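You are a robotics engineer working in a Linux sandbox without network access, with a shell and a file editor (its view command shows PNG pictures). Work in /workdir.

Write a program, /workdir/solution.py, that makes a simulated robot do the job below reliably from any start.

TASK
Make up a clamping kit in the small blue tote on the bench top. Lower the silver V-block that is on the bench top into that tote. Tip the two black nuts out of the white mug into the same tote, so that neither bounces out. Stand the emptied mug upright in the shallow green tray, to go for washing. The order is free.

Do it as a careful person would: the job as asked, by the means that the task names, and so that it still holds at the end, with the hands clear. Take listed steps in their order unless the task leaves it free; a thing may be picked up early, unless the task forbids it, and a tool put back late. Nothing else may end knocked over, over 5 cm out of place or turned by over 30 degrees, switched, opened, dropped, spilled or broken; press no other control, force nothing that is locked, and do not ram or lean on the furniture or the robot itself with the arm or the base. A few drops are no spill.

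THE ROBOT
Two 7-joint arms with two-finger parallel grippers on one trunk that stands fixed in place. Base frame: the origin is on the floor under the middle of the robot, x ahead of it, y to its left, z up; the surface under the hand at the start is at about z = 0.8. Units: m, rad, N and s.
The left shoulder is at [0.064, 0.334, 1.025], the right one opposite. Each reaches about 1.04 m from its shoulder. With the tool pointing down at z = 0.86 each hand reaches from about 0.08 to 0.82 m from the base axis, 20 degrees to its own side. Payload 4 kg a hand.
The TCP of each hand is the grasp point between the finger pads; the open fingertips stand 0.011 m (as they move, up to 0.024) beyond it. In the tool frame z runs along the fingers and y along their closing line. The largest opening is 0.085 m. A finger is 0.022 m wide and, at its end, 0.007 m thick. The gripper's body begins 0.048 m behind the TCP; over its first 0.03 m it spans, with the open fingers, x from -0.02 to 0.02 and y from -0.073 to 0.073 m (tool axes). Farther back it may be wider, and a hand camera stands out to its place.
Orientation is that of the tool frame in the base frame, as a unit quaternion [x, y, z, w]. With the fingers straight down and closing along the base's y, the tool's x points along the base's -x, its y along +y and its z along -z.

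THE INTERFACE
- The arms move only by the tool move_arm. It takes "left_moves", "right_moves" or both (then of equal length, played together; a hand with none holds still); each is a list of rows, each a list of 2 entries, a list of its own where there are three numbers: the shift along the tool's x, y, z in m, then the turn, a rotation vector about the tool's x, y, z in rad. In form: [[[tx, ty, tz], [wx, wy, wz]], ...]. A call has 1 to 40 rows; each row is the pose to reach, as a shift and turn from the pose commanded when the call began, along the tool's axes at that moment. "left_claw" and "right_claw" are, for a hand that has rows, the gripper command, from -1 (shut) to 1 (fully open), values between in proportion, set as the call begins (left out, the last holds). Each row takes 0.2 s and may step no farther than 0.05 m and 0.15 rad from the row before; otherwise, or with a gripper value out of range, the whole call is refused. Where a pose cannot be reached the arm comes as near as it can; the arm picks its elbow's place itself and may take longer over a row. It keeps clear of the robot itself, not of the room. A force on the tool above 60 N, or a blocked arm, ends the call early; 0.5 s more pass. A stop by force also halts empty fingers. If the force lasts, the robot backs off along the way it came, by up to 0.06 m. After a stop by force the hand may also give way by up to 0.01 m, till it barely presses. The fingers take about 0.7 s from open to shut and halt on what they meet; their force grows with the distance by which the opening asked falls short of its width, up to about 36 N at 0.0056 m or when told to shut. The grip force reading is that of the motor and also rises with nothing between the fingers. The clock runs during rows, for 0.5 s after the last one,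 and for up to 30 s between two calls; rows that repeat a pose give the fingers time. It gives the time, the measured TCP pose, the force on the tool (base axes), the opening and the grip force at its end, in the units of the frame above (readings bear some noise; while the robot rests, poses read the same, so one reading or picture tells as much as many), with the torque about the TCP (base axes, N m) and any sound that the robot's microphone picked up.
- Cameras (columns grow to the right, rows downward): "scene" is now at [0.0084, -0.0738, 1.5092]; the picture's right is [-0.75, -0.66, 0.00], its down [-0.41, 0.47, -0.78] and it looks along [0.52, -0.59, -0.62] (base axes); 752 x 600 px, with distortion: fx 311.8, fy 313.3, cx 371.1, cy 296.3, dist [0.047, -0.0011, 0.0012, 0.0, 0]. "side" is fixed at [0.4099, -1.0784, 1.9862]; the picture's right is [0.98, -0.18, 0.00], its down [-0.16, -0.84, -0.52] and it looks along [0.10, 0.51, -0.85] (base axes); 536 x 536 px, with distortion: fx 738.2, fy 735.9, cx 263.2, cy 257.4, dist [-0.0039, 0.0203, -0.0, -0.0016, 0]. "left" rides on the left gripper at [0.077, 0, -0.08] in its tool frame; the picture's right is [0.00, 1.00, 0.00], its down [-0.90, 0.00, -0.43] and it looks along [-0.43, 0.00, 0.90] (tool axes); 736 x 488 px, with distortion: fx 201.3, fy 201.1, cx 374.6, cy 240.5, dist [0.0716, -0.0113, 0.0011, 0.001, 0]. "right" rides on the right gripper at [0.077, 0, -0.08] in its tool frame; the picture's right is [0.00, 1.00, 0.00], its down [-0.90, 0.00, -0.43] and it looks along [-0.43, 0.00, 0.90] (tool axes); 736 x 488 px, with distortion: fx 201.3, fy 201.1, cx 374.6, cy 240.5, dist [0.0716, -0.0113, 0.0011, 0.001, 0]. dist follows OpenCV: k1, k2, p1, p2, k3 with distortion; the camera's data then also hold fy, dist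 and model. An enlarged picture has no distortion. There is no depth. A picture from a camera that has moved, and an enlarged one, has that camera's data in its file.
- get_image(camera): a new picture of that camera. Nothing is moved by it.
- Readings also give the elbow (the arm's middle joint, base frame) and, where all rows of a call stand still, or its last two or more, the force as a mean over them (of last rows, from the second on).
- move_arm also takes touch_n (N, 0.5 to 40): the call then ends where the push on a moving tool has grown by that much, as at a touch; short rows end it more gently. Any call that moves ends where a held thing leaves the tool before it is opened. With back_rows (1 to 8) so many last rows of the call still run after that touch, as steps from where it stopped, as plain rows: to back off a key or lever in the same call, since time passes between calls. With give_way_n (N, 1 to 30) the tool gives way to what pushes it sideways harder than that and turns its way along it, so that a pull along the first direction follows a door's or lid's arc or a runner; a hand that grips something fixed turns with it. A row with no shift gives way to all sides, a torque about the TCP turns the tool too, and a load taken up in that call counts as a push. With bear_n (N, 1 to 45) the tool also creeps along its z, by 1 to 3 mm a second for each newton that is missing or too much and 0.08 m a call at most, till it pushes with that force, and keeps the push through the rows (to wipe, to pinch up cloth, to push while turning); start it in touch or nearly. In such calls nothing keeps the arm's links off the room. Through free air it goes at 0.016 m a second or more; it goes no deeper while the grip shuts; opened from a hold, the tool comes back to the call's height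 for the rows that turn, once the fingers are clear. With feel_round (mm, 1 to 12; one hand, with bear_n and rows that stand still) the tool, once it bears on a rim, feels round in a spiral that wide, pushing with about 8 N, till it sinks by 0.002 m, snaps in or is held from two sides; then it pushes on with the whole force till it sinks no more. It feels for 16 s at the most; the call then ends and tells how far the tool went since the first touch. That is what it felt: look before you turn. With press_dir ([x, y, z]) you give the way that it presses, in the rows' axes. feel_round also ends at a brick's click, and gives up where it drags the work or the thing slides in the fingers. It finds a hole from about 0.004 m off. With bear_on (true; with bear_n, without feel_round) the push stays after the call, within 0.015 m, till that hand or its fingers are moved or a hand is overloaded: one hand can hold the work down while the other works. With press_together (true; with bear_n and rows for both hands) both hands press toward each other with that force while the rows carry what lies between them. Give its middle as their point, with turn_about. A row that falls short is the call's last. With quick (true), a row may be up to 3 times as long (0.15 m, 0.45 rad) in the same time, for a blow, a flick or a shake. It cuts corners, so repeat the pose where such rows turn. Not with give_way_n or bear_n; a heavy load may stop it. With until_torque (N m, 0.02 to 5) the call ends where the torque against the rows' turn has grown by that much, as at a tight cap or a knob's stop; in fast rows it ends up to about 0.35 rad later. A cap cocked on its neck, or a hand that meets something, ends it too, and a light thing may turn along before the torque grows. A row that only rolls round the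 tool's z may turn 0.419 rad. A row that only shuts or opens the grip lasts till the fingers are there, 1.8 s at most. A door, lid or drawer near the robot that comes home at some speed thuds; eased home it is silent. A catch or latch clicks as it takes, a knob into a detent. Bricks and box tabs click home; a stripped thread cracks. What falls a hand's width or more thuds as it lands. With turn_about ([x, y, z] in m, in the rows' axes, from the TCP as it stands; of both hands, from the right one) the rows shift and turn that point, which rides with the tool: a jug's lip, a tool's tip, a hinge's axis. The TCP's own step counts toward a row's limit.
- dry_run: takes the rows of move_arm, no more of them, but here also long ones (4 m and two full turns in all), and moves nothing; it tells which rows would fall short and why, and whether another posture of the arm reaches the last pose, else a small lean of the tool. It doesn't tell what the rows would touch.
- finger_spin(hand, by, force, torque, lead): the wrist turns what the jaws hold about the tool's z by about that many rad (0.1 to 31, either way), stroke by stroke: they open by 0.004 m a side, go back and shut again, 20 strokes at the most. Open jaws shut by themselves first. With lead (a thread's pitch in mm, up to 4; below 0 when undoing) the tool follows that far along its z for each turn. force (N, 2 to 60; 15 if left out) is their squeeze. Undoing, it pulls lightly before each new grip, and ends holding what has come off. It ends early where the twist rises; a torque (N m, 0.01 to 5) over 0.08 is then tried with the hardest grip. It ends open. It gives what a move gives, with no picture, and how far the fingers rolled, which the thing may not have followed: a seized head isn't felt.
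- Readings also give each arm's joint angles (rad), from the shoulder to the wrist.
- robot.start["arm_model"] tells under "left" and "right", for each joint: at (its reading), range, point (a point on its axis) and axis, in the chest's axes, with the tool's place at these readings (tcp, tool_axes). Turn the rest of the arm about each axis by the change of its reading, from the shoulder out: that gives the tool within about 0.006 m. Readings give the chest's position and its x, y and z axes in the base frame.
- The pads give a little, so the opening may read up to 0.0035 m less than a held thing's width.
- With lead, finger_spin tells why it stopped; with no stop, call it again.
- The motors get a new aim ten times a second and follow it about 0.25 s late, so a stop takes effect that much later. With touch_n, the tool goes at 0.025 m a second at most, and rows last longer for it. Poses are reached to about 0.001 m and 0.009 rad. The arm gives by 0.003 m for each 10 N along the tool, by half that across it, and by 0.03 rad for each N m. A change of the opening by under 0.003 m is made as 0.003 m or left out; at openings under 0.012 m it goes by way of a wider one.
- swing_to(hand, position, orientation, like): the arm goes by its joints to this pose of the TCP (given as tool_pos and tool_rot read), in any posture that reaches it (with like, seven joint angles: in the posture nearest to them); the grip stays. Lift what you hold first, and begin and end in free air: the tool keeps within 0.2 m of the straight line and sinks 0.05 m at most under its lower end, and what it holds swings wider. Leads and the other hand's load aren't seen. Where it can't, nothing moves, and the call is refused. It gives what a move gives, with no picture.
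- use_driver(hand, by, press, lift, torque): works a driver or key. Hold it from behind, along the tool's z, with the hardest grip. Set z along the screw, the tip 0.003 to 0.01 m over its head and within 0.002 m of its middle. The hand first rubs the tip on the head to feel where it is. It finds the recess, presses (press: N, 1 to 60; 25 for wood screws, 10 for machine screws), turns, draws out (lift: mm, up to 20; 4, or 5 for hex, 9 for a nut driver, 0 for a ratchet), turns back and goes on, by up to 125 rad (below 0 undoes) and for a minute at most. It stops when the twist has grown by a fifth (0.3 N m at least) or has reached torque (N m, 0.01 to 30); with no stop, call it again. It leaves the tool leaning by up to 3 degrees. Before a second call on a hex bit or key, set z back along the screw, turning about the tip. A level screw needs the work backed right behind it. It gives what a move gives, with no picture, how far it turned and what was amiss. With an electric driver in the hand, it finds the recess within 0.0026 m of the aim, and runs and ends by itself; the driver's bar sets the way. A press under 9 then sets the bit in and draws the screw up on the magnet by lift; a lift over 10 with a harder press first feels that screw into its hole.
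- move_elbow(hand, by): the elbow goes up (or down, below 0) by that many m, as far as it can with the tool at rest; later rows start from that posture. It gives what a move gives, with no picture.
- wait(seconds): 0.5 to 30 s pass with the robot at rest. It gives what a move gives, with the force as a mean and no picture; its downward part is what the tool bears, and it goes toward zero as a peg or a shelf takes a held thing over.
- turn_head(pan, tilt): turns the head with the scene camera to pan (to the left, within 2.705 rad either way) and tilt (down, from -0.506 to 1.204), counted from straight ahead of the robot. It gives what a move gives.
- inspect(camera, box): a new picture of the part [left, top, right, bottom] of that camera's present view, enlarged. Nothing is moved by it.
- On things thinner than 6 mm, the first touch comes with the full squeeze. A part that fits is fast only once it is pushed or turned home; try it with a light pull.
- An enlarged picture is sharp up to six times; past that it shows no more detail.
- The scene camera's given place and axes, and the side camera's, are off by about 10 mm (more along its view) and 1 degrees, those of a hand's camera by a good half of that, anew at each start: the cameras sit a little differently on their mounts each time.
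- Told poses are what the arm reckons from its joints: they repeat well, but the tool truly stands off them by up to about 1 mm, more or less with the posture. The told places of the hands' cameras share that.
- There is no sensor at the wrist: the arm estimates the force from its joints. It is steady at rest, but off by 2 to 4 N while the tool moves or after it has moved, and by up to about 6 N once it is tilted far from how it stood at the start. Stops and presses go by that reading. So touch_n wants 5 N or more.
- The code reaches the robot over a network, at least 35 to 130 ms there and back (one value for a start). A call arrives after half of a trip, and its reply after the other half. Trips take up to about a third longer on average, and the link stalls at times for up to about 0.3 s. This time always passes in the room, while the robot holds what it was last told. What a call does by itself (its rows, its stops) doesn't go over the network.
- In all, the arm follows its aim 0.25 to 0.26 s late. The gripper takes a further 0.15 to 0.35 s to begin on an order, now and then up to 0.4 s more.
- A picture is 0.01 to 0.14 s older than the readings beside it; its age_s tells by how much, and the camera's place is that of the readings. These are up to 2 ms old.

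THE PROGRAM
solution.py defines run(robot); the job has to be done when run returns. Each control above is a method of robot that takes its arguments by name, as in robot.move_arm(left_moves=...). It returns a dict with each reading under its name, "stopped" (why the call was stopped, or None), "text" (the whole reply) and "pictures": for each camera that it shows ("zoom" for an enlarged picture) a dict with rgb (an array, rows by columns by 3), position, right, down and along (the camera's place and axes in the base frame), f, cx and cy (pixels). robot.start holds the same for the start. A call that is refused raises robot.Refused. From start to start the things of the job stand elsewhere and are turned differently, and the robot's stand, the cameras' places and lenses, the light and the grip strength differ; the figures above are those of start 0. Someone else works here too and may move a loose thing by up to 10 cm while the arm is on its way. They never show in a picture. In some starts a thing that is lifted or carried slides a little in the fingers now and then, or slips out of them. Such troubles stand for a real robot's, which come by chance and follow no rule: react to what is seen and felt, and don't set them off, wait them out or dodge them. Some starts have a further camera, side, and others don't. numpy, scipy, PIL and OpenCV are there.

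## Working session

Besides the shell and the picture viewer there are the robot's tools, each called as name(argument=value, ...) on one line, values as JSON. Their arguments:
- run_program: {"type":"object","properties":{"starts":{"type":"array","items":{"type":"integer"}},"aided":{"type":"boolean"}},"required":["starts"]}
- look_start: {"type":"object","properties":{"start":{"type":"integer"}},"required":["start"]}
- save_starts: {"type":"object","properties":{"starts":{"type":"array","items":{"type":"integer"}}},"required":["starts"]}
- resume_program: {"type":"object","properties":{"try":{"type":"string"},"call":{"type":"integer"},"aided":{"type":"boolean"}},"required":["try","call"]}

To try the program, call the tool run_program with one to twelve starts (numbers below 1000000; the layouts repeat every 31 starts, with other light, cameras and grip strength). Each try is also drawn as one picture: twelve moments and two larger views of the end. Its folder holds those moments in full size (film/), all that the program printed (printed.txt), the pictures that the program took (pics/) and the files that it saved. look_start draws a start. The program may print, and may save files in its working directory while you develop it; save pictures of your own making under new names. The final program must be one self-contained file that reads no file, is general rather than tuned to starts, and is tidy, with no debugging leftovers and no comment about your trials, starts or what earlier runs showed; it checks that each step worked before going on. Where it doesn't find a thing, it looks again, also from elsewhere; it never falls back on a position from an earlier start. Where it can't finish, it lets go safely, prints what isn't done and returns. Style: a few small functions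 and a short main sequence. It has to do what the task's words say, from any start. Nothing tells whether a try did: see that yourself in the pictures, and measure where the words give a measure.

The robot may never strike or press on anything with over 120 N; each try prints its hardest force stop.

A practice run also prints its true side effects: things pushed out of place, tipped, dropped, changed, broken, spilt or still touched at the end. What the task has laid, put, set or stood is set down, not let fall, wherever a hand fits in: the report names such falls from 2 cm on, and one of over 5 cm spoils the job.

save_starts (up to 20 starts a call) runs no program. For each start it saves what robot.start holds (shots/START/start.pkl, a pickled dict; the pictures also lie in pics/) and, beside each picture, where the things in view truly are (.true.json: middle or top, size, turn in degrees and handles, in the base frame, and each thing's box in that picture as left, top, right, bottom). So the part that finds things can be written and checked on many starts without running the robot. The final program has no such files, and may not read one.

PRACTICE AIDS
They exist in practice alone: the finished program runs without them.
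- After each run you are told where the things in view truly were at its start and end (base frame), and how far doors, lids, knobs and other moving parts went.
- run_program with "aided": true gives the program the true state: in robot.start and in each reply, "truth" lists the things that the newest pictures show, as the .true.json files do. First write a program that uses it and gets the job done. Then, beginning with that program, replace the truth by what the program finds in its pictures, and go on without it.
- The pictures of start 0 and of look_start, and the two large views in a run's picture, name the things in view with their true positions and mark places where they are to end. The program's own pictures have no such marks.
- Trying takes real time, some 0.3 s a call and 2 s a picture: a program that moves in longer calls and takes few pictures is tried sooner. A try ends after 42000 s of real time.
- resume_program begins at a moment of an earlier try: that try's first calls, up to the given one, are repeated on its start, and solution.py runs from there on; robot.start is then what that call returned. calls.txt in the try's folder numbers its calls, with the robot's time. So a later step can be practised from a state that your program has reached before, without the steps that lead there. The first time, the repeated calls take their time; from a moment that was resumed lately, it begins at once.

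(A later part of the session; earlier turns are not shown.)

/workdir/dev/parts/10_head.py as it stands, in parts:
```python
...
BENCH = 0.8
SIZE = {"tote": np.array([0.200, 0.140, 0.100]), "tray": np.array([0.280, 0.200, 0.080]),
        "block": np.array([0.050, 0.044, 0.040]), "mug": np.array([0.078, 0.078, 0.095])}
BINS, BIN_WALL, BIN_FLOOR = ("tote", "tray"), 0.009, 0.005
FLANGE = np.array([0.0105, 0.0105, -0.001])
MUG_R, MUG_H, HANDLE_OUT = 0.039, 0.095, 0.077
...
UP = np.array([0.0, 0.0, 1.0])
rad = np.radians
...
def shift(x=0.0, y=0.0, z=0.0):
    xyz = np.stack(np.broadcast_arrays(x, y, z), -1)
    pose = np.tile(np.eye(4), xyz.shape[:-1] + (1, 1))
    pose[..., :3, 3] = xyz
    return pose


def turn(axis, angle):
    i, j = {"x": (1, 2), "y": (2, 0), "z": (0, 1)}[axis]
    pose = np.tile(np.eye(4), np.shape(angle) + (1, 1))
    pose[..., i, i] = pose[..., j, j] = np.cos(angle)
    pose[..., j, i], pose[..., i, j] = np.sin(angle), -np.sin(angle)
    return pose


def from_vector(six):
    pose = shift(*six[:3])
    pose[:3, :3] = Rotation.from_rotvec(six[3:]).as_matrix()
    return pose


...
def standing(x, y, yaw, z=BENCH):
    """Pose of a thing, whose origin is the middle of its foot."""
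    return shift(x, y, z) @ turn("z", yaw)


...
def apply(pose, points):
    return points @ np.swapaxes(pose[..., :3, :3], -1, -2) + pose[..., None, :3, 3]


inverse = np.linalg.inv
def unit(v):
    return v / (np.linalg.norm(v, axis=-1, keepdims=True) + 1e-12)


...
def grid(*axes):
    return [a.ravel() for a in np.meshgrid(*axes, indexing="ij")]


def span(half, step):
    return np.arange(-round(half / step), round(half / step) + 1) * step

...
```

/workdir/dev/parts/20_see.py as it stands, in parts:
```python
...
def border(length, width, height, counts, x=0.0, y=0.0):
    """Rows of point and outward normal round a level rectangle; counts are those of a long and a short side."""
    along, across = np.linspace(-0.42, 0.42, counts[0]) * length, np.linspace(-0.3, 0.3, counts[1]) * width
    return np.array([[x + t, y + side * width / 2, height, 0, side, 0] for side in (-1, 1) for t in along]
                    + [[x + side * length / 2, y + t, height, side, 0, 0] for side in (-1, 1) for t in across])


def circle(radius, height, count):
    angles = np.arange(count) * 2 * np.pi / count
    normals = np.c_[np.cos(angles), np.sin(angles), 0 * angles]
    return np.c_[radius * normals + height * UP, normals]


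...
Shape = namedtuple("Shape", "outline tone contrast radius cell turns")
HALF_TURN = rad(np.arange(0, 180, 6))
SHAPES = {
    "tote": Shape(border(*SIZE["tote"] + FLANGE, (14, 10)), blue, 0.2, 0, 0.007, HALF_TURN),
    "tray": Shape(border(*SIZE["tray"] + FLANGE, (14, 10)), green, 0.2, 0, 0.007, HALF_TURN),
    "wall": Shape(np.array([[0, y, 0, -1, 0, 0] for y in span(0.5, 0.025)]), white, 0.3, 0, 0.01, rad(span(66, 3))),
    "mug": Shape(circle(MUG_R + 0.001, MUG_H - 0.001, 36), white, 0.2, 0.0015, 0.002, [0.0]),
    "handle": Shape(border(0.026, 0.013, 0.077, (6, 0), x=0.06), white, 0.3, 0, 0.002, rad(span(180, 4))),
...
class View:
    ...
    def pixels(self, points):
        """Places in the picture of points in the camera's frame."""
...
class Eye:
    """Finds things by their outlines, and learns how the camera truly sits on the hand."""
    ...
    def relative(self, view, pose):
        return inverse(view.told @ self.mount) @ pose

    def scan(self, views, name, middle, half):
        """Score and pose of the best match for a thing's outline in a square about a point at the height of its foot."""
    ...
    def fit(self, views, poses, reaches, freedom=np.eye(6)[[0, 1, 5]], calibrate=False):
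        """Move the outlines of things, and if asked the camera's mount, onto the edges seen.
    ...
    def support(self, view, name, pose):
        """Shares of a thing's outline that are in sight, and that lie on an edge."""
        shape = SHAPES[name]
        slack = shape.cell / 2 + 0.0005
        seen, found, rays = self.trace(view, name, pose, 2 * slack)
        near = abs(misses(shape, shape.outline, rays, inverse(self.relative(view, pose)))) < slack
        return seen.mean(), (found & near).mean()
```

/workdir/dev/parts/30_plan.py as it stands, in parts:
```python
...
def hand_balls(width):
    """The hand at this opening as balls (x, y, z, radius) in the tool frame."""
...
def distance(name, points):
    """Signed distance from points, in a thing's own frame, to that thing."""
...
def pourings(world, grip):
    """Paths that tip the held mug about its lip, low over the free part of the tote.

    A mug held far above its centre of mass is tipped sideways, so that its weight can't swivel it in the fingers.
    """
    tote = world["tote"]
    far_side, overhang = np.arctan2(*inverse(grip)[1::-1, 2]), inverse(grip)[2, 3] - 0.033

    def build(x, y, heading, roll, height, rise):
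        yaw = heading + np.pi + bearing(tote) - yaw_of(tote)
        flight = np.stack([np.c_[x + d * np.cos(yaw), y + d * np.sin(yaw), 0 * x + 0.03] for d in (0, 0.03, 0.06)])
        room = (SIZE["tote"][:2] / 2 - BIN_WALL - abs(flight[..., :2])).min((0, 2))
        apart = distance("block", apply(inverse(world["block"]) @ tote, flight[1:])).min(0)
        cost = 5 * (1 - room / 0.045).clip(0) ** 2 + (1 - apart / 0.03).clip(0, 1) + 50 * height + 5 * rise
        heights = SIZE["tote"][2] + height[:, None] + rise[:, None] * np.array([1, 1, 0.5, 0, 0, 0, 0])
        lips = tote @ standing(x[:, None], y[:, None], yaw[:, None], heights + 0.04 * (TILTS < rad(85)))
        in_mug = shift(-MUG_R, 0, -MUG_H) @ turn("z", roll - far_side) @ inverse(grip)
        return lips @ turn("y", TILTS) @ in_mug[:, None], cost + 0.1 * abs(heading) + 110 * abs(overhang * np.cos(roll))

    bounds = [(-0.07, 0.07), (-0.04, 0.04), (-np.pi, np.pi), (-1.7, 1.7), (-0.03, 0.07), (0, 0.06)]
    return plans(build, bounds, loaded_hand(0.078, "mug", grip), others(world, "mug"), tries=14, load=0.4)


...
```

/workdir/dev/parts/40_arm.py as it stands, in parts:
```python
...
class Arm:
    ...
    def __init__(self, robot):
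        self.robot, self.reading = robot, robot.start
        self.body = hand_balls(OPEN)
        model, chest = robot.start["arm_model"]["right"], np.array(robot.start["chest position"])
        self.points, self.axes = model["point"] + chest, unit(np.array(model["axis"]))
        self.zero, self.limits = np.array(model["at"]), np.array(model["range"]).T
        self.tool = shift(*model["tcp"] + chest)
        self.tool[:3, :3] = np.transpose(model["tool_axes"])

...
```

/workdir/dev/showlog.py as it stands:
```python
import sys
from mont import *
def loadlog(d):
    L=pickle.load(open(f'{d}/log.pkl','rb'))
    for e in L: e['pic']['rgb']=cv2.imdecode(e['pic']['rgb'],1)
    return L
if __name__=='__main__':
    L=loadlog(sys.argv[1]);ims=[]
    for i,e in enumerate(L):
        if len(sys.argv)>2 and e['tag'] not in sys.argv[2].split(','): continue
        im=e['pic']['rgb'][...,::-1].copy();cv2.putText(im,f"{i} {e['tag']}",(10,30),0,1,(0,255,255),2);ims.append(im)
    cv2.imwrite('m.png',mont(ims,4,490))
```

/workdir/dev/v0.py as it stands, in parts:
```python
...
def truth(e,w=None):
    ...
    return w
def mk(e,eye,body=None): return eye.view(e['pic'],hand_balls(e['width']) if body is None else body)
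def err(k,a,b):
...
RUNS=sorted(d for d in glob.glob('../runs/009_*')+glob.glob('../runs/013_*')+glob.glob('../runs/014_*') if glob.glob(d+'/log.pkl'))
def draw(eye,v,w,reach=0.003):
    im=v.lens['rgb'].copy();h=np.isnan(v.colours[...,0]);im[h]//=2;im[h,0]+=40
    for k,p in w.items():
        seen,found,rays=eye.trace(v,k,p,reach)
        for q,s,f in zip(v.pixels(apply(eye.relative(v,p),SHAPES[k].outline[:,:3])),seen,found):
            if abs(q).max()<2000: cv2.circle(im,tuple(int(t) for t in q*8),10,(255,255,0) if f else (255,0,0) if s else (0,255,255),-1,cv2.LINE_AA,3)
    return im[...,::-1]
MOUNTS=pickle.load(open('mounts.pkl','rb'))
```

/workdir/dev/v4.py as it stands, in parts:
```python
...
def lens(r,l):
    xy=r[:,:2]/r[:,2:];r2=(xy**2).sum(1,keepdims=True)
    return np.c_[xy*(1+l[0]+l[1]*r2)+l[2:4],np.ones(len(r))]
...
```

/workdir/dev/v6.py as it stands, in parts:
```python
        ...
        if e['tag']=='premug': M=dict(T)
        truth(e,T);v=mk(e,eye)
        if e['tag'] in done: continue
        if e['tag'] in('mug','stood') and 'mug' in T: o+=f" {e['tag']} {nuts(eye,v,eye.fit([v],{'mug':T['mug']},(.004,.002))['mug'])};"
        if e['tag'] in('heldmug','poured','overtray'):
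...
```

```bash
cd /workdir/dev && sed -i "s/truth(e,T);v=mk(e,eye)/truth(e,T);v=mk(e,eye,np.zeros((0,4)))/; s/ {nuts(eye,v,p)}\"/\"/; s/if e\['tag'\] in('mug','stood') and/if 0 and/" v6.py && python v6.py | sed 's/  */ /g' | tr '\n' '|' | sed 's/|0/\n0/g'
cat > v7.py <<'EOF'
from v0 import *
SHAPES['tumbled']=Shape(border(0.047,0.042,0.044,(8,8)),white,0.15,0,0.004,HALF_TURN)
for d in RUNS[::2]:
    L=loadlog(d);T={};eye=Eye();eye.mount=from_vector(MOUNTS[d]);o=[[],[],[]]
    for e in L[:12]:
        truth(e,T)
        if e['tag'] in('home','survey','mug','block','preblock') and 'block' in T:
            v=mk(e,eye);cam=v.told;mid=cam[:3,3]+cam[:3,2]*(BENCH-cam[2,3])/cam[2,2]
            w=mk(e,eye);c=w.pixels(apply(eye.relative(w,T['block']),np.array([[0,0,.03]])))[0];dist=np.linalg.norm(cam[:3,3]-T['block'][:3,3])
            if abs(c).max()<3000: cv2.circle(w.colours,(int(c[0]),int(c[1])),int(w.lens['f']*.05/dist),[np.nan]*3,-1)
            for i,k in enumerate(('block','tumbled','mug')):
                if k=='mug':
                    w=v;c=w.pixels(apply(eye.relative(w,T['mug']),np.array([[0,0,.09]])))[0];dist=np.linalg.norm(cam[:3,3]-T['mug'][:3,3]-[0,0,.09])
                    if abs(c).max()<3000: cv2.circle(w.colours,(int(c[0]),int(c[1])),int(w.lens['f']*.07/dist),[np.nan]*3,-1)
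                s,p=eye.scan([w],k,mid,.35);p=eye.fit([w],{k:p},(.004,.002))[k];o[i].append((round(eye.support(w,k,p)[1],2),round(s,2),e['tag'],(p[:2,3]*100).round()))
    print(d[8:],*[max(x,key=lambda t:t[0]) for x in o])
EOF
python v7.py | sed 's/np.float..//g;s/array//g'
```

```text
009_start1: | heldmug s0.94 tilt3/0 d[ 0.4 -0.6 -1.9]| poured s0.86 tilt1/4 d[ 0.3 -1.6 -2.9]| overtray s0.94 tilt1/4 d[-0.9 -0.2 -2.1]
009_start11: | heldmug s0.97 tilt33/0 d[ 6. -14. 14.7]| poured s0.97 tilt31/4 d[ 5.8 -11.1 13.1]| overtray s0.83 tilt35/4 d[ 2.7 14.3 16.2]
009_start3: | heldmug s0.75 tilt41/0 d[ 7.8 -16.7 24.4]| poured s0.72 tilt30/0 d[ 7. -14. 11.7]| overtray s1.00 tilt6/0 d[-0.4 -0.5 -1.2]
009_start6: | heldmug s0.75 tilt9/0 d[-2.1 3.2 1.3]
009_start7: | heldmug s0.72 tilt9/2 d[-1.2 2. 1. ]| poured s0.86 tilt40/2 d[ 8.2 -14.9 20.2]| overtray s0.81 tilt9/1 d[-2.8 0.5 0.6]
013_start20: | heldmug s0.78 tilt10/0 d[-4. -0.2 1.4]| poured s0.94 tilt7/0 d[-2.1 -1.4 -0.2]| overtray s0.81 tilt9/0 d[-3.3 0.1 1.4]
013_start22: | heldmug s0.75 tilt45/0 d[ 12.6 -15.7 25. ]| poured s0.92 tilt38/3 d[ 8.8 -14.1 15.1]| overtray s0.67 tilt9/3 d[-8.2 -1.5 2.4]
013_start30: | heldmug s0.83 tilt38/0 d[17.4 0.8 16.3]| poured s0.94 tilt3/4 d[-0.3 -0. -0.9]| overtray s0.94 tilt3/3 d[-0.7 -0.8 -0.1]
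013_start37: | heldmug s0.94 tilt5/0 d[-0.2 0.4 -0.7]| poured s0.72 tilt12/54 d[-14.5 18.2 -28.2]| overtray s0.81 tilt13/54 d[-23.8 2.9 -28.5]
013_start40: | heldmug s0.94 tilt42/0 d[ 9.9 -15.4 20. ]| poured s0.83 tilt45/0 d[ 10.3 -15.1 24.1]| overtray s0.78 tilt9/0 d[-3.7 0.1 1.7]
013_start56: | heldmug s0.94 tilt5/0 d[ 0.1 -0.4 -0.5]| poured s0.58 tilt13/63 d[ -6.8 26.6 -35. ]| overtray s0.78 tilt62/63 d[2.3 0.7 1.6]
014_start2: | heldmug s0.97 tilt0/0 d[ 0. -1.6 -0.2]| poured s0.97 tilt3/3 d[-0.2 -1.9 -0.9]| overtray s0.97 tilt3/4 d[ 1.1 2. -0.2]
014_start23: 
014_start37: | heldmug s0.97 tilt1/0 d[ 0.3 -1.5 -0.9]| poured s0.97 tilt1/0 d[ 0.5 -1.9 -0.2]| overtray s0.67 tilt0/0 d[ 2.5 -2.2 -0.8]
014_start56: | heldmug s0.92 tilt2/0 d[ 0. -4.7 -1.1]| poured s0.81 tilt10/15 d[-0. 0.6 -0.4]| overtray s0.97 tilt53/15 d[ 6.3 -7. 19.1]|009_start1 ((0.69), (0.7), 'survey', ([ 50., -61.])) ((0.5), (0.81), 'survey', ([ 55., -48.])) ((0.31), (0.41), 'survey', ([ 59., -63.]))
009_start11 ((0.53), (0.6), 'preblock', ([ 64., -66.])) ((0.56), (0.78), 'survey', ([ 46., -47.])) ((0.53), (0.5), 'survey', ([ 57., -65.]))
009_start3 ((0.47), (0.47), 'preblock', ([ 56., -82.])) ((0.47), (0.77), 'survey', ([ 48., -47.])) ((0.28), (0.5), 'survey', ([ 40., -71.]))
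009_start6 ((0.5), (0.62), 'preblock', ([ 42., -68.])) ((0.66), (0.74), 'preblock', ([ 42., -66.])) ((0.28), (0.36), 'home', ([ 44., -58.]))
009_start8 ((0.59), (0.55), 'preblock', ([ 71., -37.])) ((0.66), (0.73), 'preblock', ([  24., -105.])) ((0.33), (0.58), 'survey', ([ 36., -71.]))
013_start20 ((0.5), (0.61), 'survey', ([ 87., -29.])) ((0.56), (0.78), 'home', ([ 79., -18.])) ((0.42), (0.49), 'home', ([ 55., -58.]))
013_start30 ((0.78), (0.72), 'survey', ([ 85., -35.])) ((0.56), (0.73), 'home', ([ 78., -17.])) ((0.39), (0.53), 'home', ([ 54., -57.]))
013_start40 ((0.53), (0.56), 'survey', ([ 45., -53.])) ((0.53), (0.78), 'survey', ([ 52., -42.])) ((0.33), (0.47), 'survey', ([ 46., -59.]))
014_start2 ((0.72), (0.7), 'survey', ([ 58., -42.])) ((0.62), (0.94), 'home', ([ 62., -48.])) ((0.36), (0.43), 'home', ([ 47., -50.]))
014_start37 ((0.44), (0.65), 'preblock', ([ 38., -71.])) ((0.53), (0.77), 'survey', ([ 57., -47.])) ((0.39), (0.47), 'survey', ([ 44., -58.]))
```

```bash
cd /workdir/dev && cat > parts/20_see.py <<'EOF'


# ---------------------------------------------------------------- seeing

def border(length, width, height, counts, x=0.0, y=0.0):
    """Rows of point and outward normal round a level rectangle; counts are those of a long and a short side."""
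    along, across = np.linspace(-0.42, 0.42, counts[0]) * length, np.linspace(-0.3, 0.3, counts[1]) * width
    return np.array([[x + t, y + side * width / 2, height, 0, side, 0] for side in (-1, 1) for t in along]
                    + [[x + side * length / 2, y + t, height, side, 0, 0] for side in (-1, 1) for t in across])


def circle(radius, height, count, facing=1):
    angles = np.arange(count) * 2 * np.pi / count
    normals = np.c_[np.cos(angles), np.sin(angles), 0 * angles]
    return np.c_[radius * normals + height * UP, facing * normals]


def blue(colours):
    return colours[..., 2] - colours[..., :2].max(-1)


def green(colours):
    return colours[..., 1] - colours[..., ::2].max(-1)


def grey(colours):
    return colours[..., 3]


# Outward across a thing's outline the logarithm of its tone falls by the contrast or more.
# The radius rounds its edge; a search for it steps by the cell and tries the turns.
Shape = namedtuple("Shape", "outline tone contrast radius cell turns")
HALF_TURN = rad(np.arange(0, 180, 6))
RIM = circle(MUG_R + 0.001, MUG_H - 0.001, 36)
LANDS = np.vstack([border(0.05, 0.004, 0.04, (6, 2), y=y) for y in (-0.02, 0.02)])
SHAPES = {
    "tote": Shape(border(*SIZE["tote"] + FLANGE, (14, 10)), blue, 0.2, 0, 0.007, HALF_TURN),
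    "tray": Shape(border(*SIZE["tray"] + FLANGE, (14, 10)), green, 0.2, 0, 0.007, HALF_TURN),
    "wall": Shape(np.array([[0, y, 0, -1, 0, 0] for y in span(0.5, 0.025)]), grey, 0.3, 0, 0.01, rad(span(66, 3))),
    "mug": Shape(RIM, grey, 0.2, 0.0015, 0.002, [0.0]),
    "handle": Shape(border(0.026, 0.013, 0.077, (6, 0), x=0.06), grey, 0.3, 0, 0.002, rad(span(180, 4))),
    "held mug": Shape(np.vstack([RIM, circle(0.034, 0.007, 36, facing=-1)]), grey, 0.2, 0.0015, 0.002, [0.0]),
    "block": Shape(LANDS, grey, 0.15, 0, 0.002, HALF_TURN),
    "tumbled block": Shape(border(0.047, 0.042, 0.044, (8, 8)), grey, 0.15, 0, 0.004, HALF_TURN),
}
GLOBE = unit(np.transpose(grid(*[span(1, 0.5)] * 3)))
DARK = 12


def pixels(lens, points):
    """Places in a picture of points in the camera's frame."""
    k1, k2, p1, p2, k3 = lens.get("dist", np.zeros(5))
    x, y = np.moveaxis(points[..., :2] / points[..., 2:].clip(1e-3), -1, 0)
    r2 = np.minimum(x * x + y * y, 5)
    bend = 1 + r2 * (k1 + r2 * (k2 + r2 * k3)) + 2 * (p1 * y + p2 * x).clip(-0.02, 0.02)
    return np.stack([lens["cx"] + lens["f"] * (x * bend + p2 * r2),
                     lens["cy"] + lens.get("fy", lens["f"]) * (y * bend + p1 * r2)], -1)


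class View:
    """A picture as red, green, blue and grey, in which whatever is coloured counts as dark grey."""

    def __init__(self, picture):
        self.lens, self.told = picture, np.eye(4)
        self.told[:3] = np.transpose([picture[key] for key in ("right", "down", "along", "position")])
        rgb = cv2.GaussianBlur(picture["rgb"].astype(np.float32), (0, 0), 0.6) + DARK
        self.colours = np.dstack([rgb, np.where(rgb.max(-1) < 1.45 * rgb.min(-1), rgb.min(-1), 2 * DARK)])

    def hide(self, centres, radii):
        """Blank out what lies behind some balls in the camera's frame."""
        hidden = np.zeros(self.colours.shape[:2], np.uint8)
        for centre, radius in zip(centres, radii):
            if centre[2] > radius + 0.012:
                rim = pixels(self.lens, centre + radius * GLOBE).clip(-3000, 3000)
                cv2.fillConvexPoly(hidden, cv2.convexHull(rim.astype(np.int32)), 1)
        self.colours[hidden > 0] = np.nan

    def sample(self, points):
        """Colours at a table of points in the camera's frame; NaN where they are hidden or out of view."""
        places = pixels(self.lens, points).clip(-9, 9999).astype(np.float32)
        return cv2.remap(self.colours, places, None, cv2.INTER_LINEAR, borderValue=[np.nan] * 4)


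def misses(shape, rows, rays, camera):
    """How far rays pass outside of these rows of an outline; camera is the camera's pose in the thing's frame."""
    origin, rays = camera[:3, 3] - rows[:, :3], rays @ camera[:3, :3].T
    start, outward = (origin * rows[:, 3:]).sum(1) + shape.radius, (rays * rows[:, 3:]).sum(1)
    return (origin[:, 2] * outward - start * rays[:, 2]) / np.hypot(outward, rays[:, 2]) - shape.radius


def through_mouth(points, camera):
    """Which points inside the mug can be seen from a place, all in the mug's frame."""
    mouth = points + (camera - points) * ((MUG_H - points[:, 2:]) / (camera[2] - points[:, 2:]))
    return np.hypot(*mouth[:, :2].T) < MUG_R - 0.007


class Eye:
    """Finds things by their outlines, and learns how the camera truly sits on the hand."""

    def __init__(self):
        self.mount = np.eye(4)

    def relative(self, view, pose):
        return inverse(view.told @ self.mount) @ pose

    def scan(self, views, name, middle, half):
        """Scores and poses of matches for a thing's outline in a square about a point under it, the best first."""
        outline, tone, contrast, _, cell, turns = SHAPES[name]
        count, pad = 2 * round(half / cell) + 1, round(np.hypot(*outline[:, :2].T).max() / cell) + 3
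        steps = span((count // 2 + pad) * cell, cell)
        plane = np.dstack(np.meshgrid(steps, steps, 0, indexing="ij")) + middle
        heights = [outline[0, 2], 0] if name in BINS else [outline[0, 2]]
        maps = [np.min([tone(np.log(view.sample(apply(self.relative(view, shift(z=z)), plane)))) for z in heights], 0)
                for view in views]
        matches = []
        for yaw in turns:
            pairs = [apply(turn("z", yaw), outline[:, :3] / cell + d * outline[:, 3:])[:, :2] for d in (-1, 1.5)]
            total = 0
            for tones in maps:
                score = np.zeros((count, count), np.float32)
                for i, j, k, m in np.hstack(pairs).round().astype(int) + pad:
                    fall = tones[i:i + count, j:j + count] - tones[k:k + count, m:m + count]
                    score += np.fmin(np.fmax(fall, 0), 2 * contrast)
                total += (score / (2 * contrast * len(outline))) ** 3
            i, j = np.unravel_index(total.argmax(), total.shape)
            matches.append((total[i, j] ** (1 / 3), shift(*plane[i + pad, j + pad]) @ turn("z", yaw)))
        return sorted(matches, key=lambda match: -match[0])

    def trace(self, view, name, pose, reach):
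        """Look across a thing's outline; gives the rows in sight, those that show an edge, and rays to the edges."""
        shape, relative = SHAPES[name], self.relative(view, pose)
        points, normals, camera = shape.outline[:, :3], shape.outline[:, 3:], inverse(relative)[:3, 3]
        step = max(np.median(apply(relative, points)[:, 2]) / view.lens["f"] / 3, reach / 30)
        offsets, outward = span(reach + 4 * step, step), ((camera - points) * normals).sum(1)
        normals = normals * np.hypot(1, outward / (camera - points)[:, 2]).clip(1, 3)[:, None]
        colours = view.sample(apply(relative, points[:, None] + offsets[:, None] * normals[:, None]))
        seen = np.isfinite(colours).all((1, 2)) & ((outward < 0) | (name not in BINS))
        if name == "held mug":
            seen[len(RIM):] &= through_mouth(points[len(RIM):], camera)
        tones = np.nan_to_num([shape.tone(np.log(colours)), shape.tone(colours)])
        ratio, fall = tones[..., :-8] - tones[..., 8:]
        fall *= abs(np.arange(fall.shape[1]) - ratio.argmax(1)[:, None]) < 7
        weight = (fall - 0.7 * fall.max(1, keepdims=True)).clip(1e-9)
        edges = points + (weight @ offsets[4:-4] / weight.sum(1))[:, None] * normals
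        return seen, seen & (ratio.max(1) > shape.contrast), apply(relative, edges)

    def fit(self, views, poses, reaches, freedom=np.eye(6)[[0, 1, 5]], calibrate=False):
        """Move the outlines of things, and if asked the camera's mount, onto the edges seen.

        The rows of freedom are the three shifts and turns that a thing can make.
        """
        def unpack(x):
            moves = x[:3 * len(poses)].reshape(-1, 3) @ freedom
            return ({name: pose @ from_vector(move) for (name, pose), move in zip(poses.items(), moves)},
                    from_vector(x[-6:]) if calibrate else self.mount)

        def errors(x):
            places, mount = unpack(x)
            return np.concatenate([x * prior] + [misses(SHAPES[name], rows, rays, inverse(places[name]) @ told @ mount)
                                                 for name, told, rows, rays in edges])

        prior = np.array([0.03, 0.03, 0.002] * len(poses) + [0.15, 0.15, 0.05, 0.08, 0.08, 0.08] * calibrate)
        x = np.zeros(len(prior))
        for reach in reaches:
            edges = []
            for view, (name, pose) in itertools.product(views, unpack(x)[0].items()):
                _, found, rays = self.trace(view, name, pose, reach)
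                edges.append((name, view.told, SHAPES[name].outline[found], rays[found]))
            x = least_squares(errors, x, loss="cauchy", f_scale=reach / 5, x_scale=0.01).x
            self.mount = unpack(x)[1]
        return unpack(x)[0]

    def refit(self, view, name, pose, **options):
        """A thing's pose fitted to one view, and the shares of its outline that are in sight and that lie on edges."""
        shape = SHAPES[name]
        pose = self.fit([view], {name: pose}, shape.cell * np.array([4, 2, 1]), **options)[name]
        seen, found, rays = self.trace(view, name, pose, shape.cell + 0.001)
        near = abs(misses(shape, shape.outline, rays, inverse(self.relative(view, pose)))) < shape.cell / 2 + 0.0005
        return pose, seen.mean(), (found & near).mean()

    def held_mug(self, view, tool, grip):
        """How the mug sits in the fingers now: it can slide between them and swivel about their closing line."""
        axis = grip[1, :3]
        freedom = np.array([[*np.cross(axis, UP), 0, 0, 0], [*UP, 0, 0, 0], [0, 0, 0, *axis]])
        fits = [self.refit(view, "held mug", tool @ turn("y", swivel) @ grip, freedom=freedom)
                for swivel in rad(np.arange(-20, 61, 10))]
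        pose, seen, backed = max(fits, key=lambda fit: 2 * fit[2] - fit[1])
        return inverse(tool) @ pose if backed > 0.6 * seen else grip

    def sees_nuts(self, view, mug):
        """Whether something black lies in the mug."""
        x, y = grid(*[span(0.028, 0.001)] * 2)
        inside, relative = np.c_[x, y, 0 * x + 0.016][np.hypot(x, y) < 0.028], self.relative(view, mug)
        inside = inside[through_mouth(inside, inverse(relative)[:3, 3])]
        if len(inside) < 50:
            return False
        bottom, rim = (view.sample(apply(relative, points[None]))[..., :3].mean(-1) - DARK
                       for points in (inside, circle(MUG_R - 0.002, MUG_H, 24)[:, :3]))
        return np.nanpercentile(bottom, 4) < 0.065 * np.nanmedian(rim)

    def count_nuts(self, view, tote, block):
        """How many dark lumps of a nut's size lie on the tote's floor beside the block."""
        floor = np.dstack(np.meshgrid(*[span(half - 0.01, 0.001) for half in SIZE["tote"][:2] / 2], 0.015))
        colours = view.sample(apply(self.relative(view, tote), floor))
        rays = inverse(self.relative(view, tote))[:3, 3] - floor
        sights = floor + np.linspace(-0.01, 0.035, 6)[:, None, None, None] * rays / rays[..., 2:]
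        beside = distance("block", apply(inverse(block) @ tote, sights)).min(0) > 0.003
        lumps = cv2.morphologyEx(np.uint8(beside & (blue(np.log(colours)) < 0.4)), cv2.MORPH_OPEN, np.ones((5, 5)))
        areas = cv2.connectedComponentsWithStats(lumps)[2][1:, cv2.CC_STAT_AREA]
        return int((areas > 120).sum() + (areas > 900).sum())
EOF
python - <<'EOF'
s=open('v0.py').read()
s=s.replace("return eye.view(e['pic'],hand_balls(e['width']) if body is None else body)","\n    v=View(e['pic']);b=hand_balls(e['width']) if body is None else body;v.hide(apply(eye.relative(v,e['pose']),b[:,:3]),b[:,3]+.002);return v").replace("v.pixels(","pixels(v.lens,")
open('v0.py','w').write(s)
EOF
cat > v6.py <<'EOF'
from v0 import *
for d in RUNS:
    L=loadlog(d);T={};eye=Eye();eye.mount=from_vector(MOUNTS[d]);o=d[8:]+': ';done=set()
    for e in L:
        truth(e,T);v=View(e['pic'])
        if e['tag'] in done: continue
        if e['tag'] in('heldmug','poured','overtray'):
            tr=e['truth'];tr=tr['things'] if isinstance(tr,dict) else tr;t=[t for t in tr if t['name']=='mug']
            if not t or t[0]['centre'][2]<.87: continue
            t=t[0];tool=e['pose']
            if e['tag']=='heldmug':
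                a=rad(t['yaw']);c=np.array(t['centre'])-0.02*np.array([np.cos(a),np.sin(a),0]);grip=inverse(tool)@standing(c[0],c[1],a,c[2]-.0475)
            g=eye.held_mug(v,tool,grip);p=tool@g
            o+=f"| {'KEPT ' if g is grip else ''}{np.degrees(np.arccos(p[2,2].clip(-1,1))):.0f}/{t['tilt']} d{np.linalg.norm(apply(p,np.array([[.02,0,.0475]]))[0]-t['centre'])*1e3:.0f} {'nuts' if eye.sees_nuts(v,p) else 'empty'}"
        if e['tag']=='final': o+=f" count {eye.count_nuts(v,T['tote'],T['block'])}"
        done.add(e['tag'])
    print(o,flush=True)
EOF
python v6.py; sed -i 's/w\.pixels(/pixels(w.lens,/g; s/\[np.nan\]\*3/[np.nan]*4/g; /^SHAPES/d; s/.tumbled./"tumbled block"/; s/s,p=eye.scan(\[w\],k,mid,.35);p=eye.fit(\[w\],{k:p},(.004,.002))\[k\];o\[i\].append((round(eye.support(w,k,p)\[1\],2)/s,p=eye.scan([w],k,mid,.35)[0];p,_,b=eye.refit(w,k,p);o[i].append((round(b,2)/' v7.py; python v7.py | sed 's/np.float..//g;s/array//g;s/[()]//g'
```

```text
009_start1: | 0/0 d3 nuts| 4/4 d4 empty| 4/4 d2 empty count 2
009_start10: | 0/0 d3 nuts| 1/1 d3 empty| 1/2 d3 empty count 2
009_start11: | 1/0 d2 nuts| 3/4 d2 empty| 3/4 d5 empty count 1
009_start2: | 2/1 d2 nuts| 16/16 d2 empty| 14/14 d3 empty count 2
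009_start3: | KEPT 0/0 d0 nuts| KEPT 0/0 d0 empty| 0/0 d2 empty count 3
009_start5: | 0/0 d3 nuts| 5/6 d4 empty| 3/3 d4 empty count 3
009_start6: | 6/0 d2 nuts
009_start7: | 2/2 d3 nuts| 2/2 d3 empty| 2/1 d2 empty count 3
009_start8: | 1/0 d3 nuts| 3/4 d3 empty| 4/4 d2 empty count 3
009_start9: 
013_start20: | 0/0 d4 nuts| 1/0 d3 empty| 0/0 d3 empty count 3
013_start22: | 0/0 d5 nuts| 3/3 d4 empty| 3/3 d4 empty count 2
013_start30: | 1/0 d4 nuts| 4/4 d4 empty| 2/3 d3 empty count 3
013_start37: | 1/0 d2 nuts| 53/54 d3 nuts| 53/54 d3 nuts count 2
013_start40: | 0/0 d3 nuts| 0/0 d4 empty| 0/0 d4 empty count 3
013_start56: | 1/0 d3 nuts| 64/63 d5 empty| 62/63 d3 empty count 0
014_start2: | 0/0 d2 nuts| 4/3 d3 empty| 4/4 d3 empty count 2
014_start23: 
014_start37: | 0/0 d3 nuts| 0/0 d3 empty| 0/0 d4 empty count 3
014_start56: | 1/0 d4 nuts| 14/15 d3 empty| 15/15 d3 empty count 2
009_start1 0.38, 0.53, 'home', [ 57., -44.] 0.56, 0.84, 'home', [ 56., -47.] 0.22, 0.39, 'survey', [ 56., -20.]
009_start11 0.34, 0.63, 'survey', [ 47., -42.] 0.5, 0.78, 'survey', [ 46., -47.] 0.36, 0.35, 'survey', [ 69., -67.]
009_start3 0.41, 0.67, 'home', [ 47., -43.] 0.62, 0.77, 'survey', [ 48., -47.] 0.28, 0.5, 'survey', [ 39., -71.]
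009_start6 0.41, 0.66, 'survey', [ 56., -43.] 0.5, 0.76, 'survey', [ 57., -47.] 0.25, 0.36, 'survey', [ 55., -22.]
009_start8 0.44, 0.62, 'survey', [ 26., -38.] 0.66, 0.75, 'preblock', [  24., -105.] 0.31, 0.44, 'preblock', [ 47., -85.]
013_start20 0.44, 0.59, 'mug', [ 72., -17.] 0.59, 0.78, 'home', [ 79., -18.] 0.31, 0.41, 'survey', [64., -7.]
013_start30 0.44, 0.56, 'survey', [ 73., -14.] 0.59, 0.73, 'home', [ 78., -17.] 0.25, 0.42, 'home', [ 68., -19.]
013_start40 0.44, 0.59, 'mug', [ 49., -38.] 0.5, 0.8, 'survey', [ 52., -42.] 0.33, 0.42, 'survey', [ 56., -48.]
014_start2 0.53, 0.57, 'home', [ 28., -51.] 0.56, 0.94, 'home', [ 62., -48.] 0.25, 0.34, 'survey', [ 61., -17.]
014_start37 0.41, 0.49, 'preblock', [ 56., -37.] 0.47, 0.77, 'survey', [ 57., -47.] 0.25, 0.42, 'home', [ 29., -45.]
```

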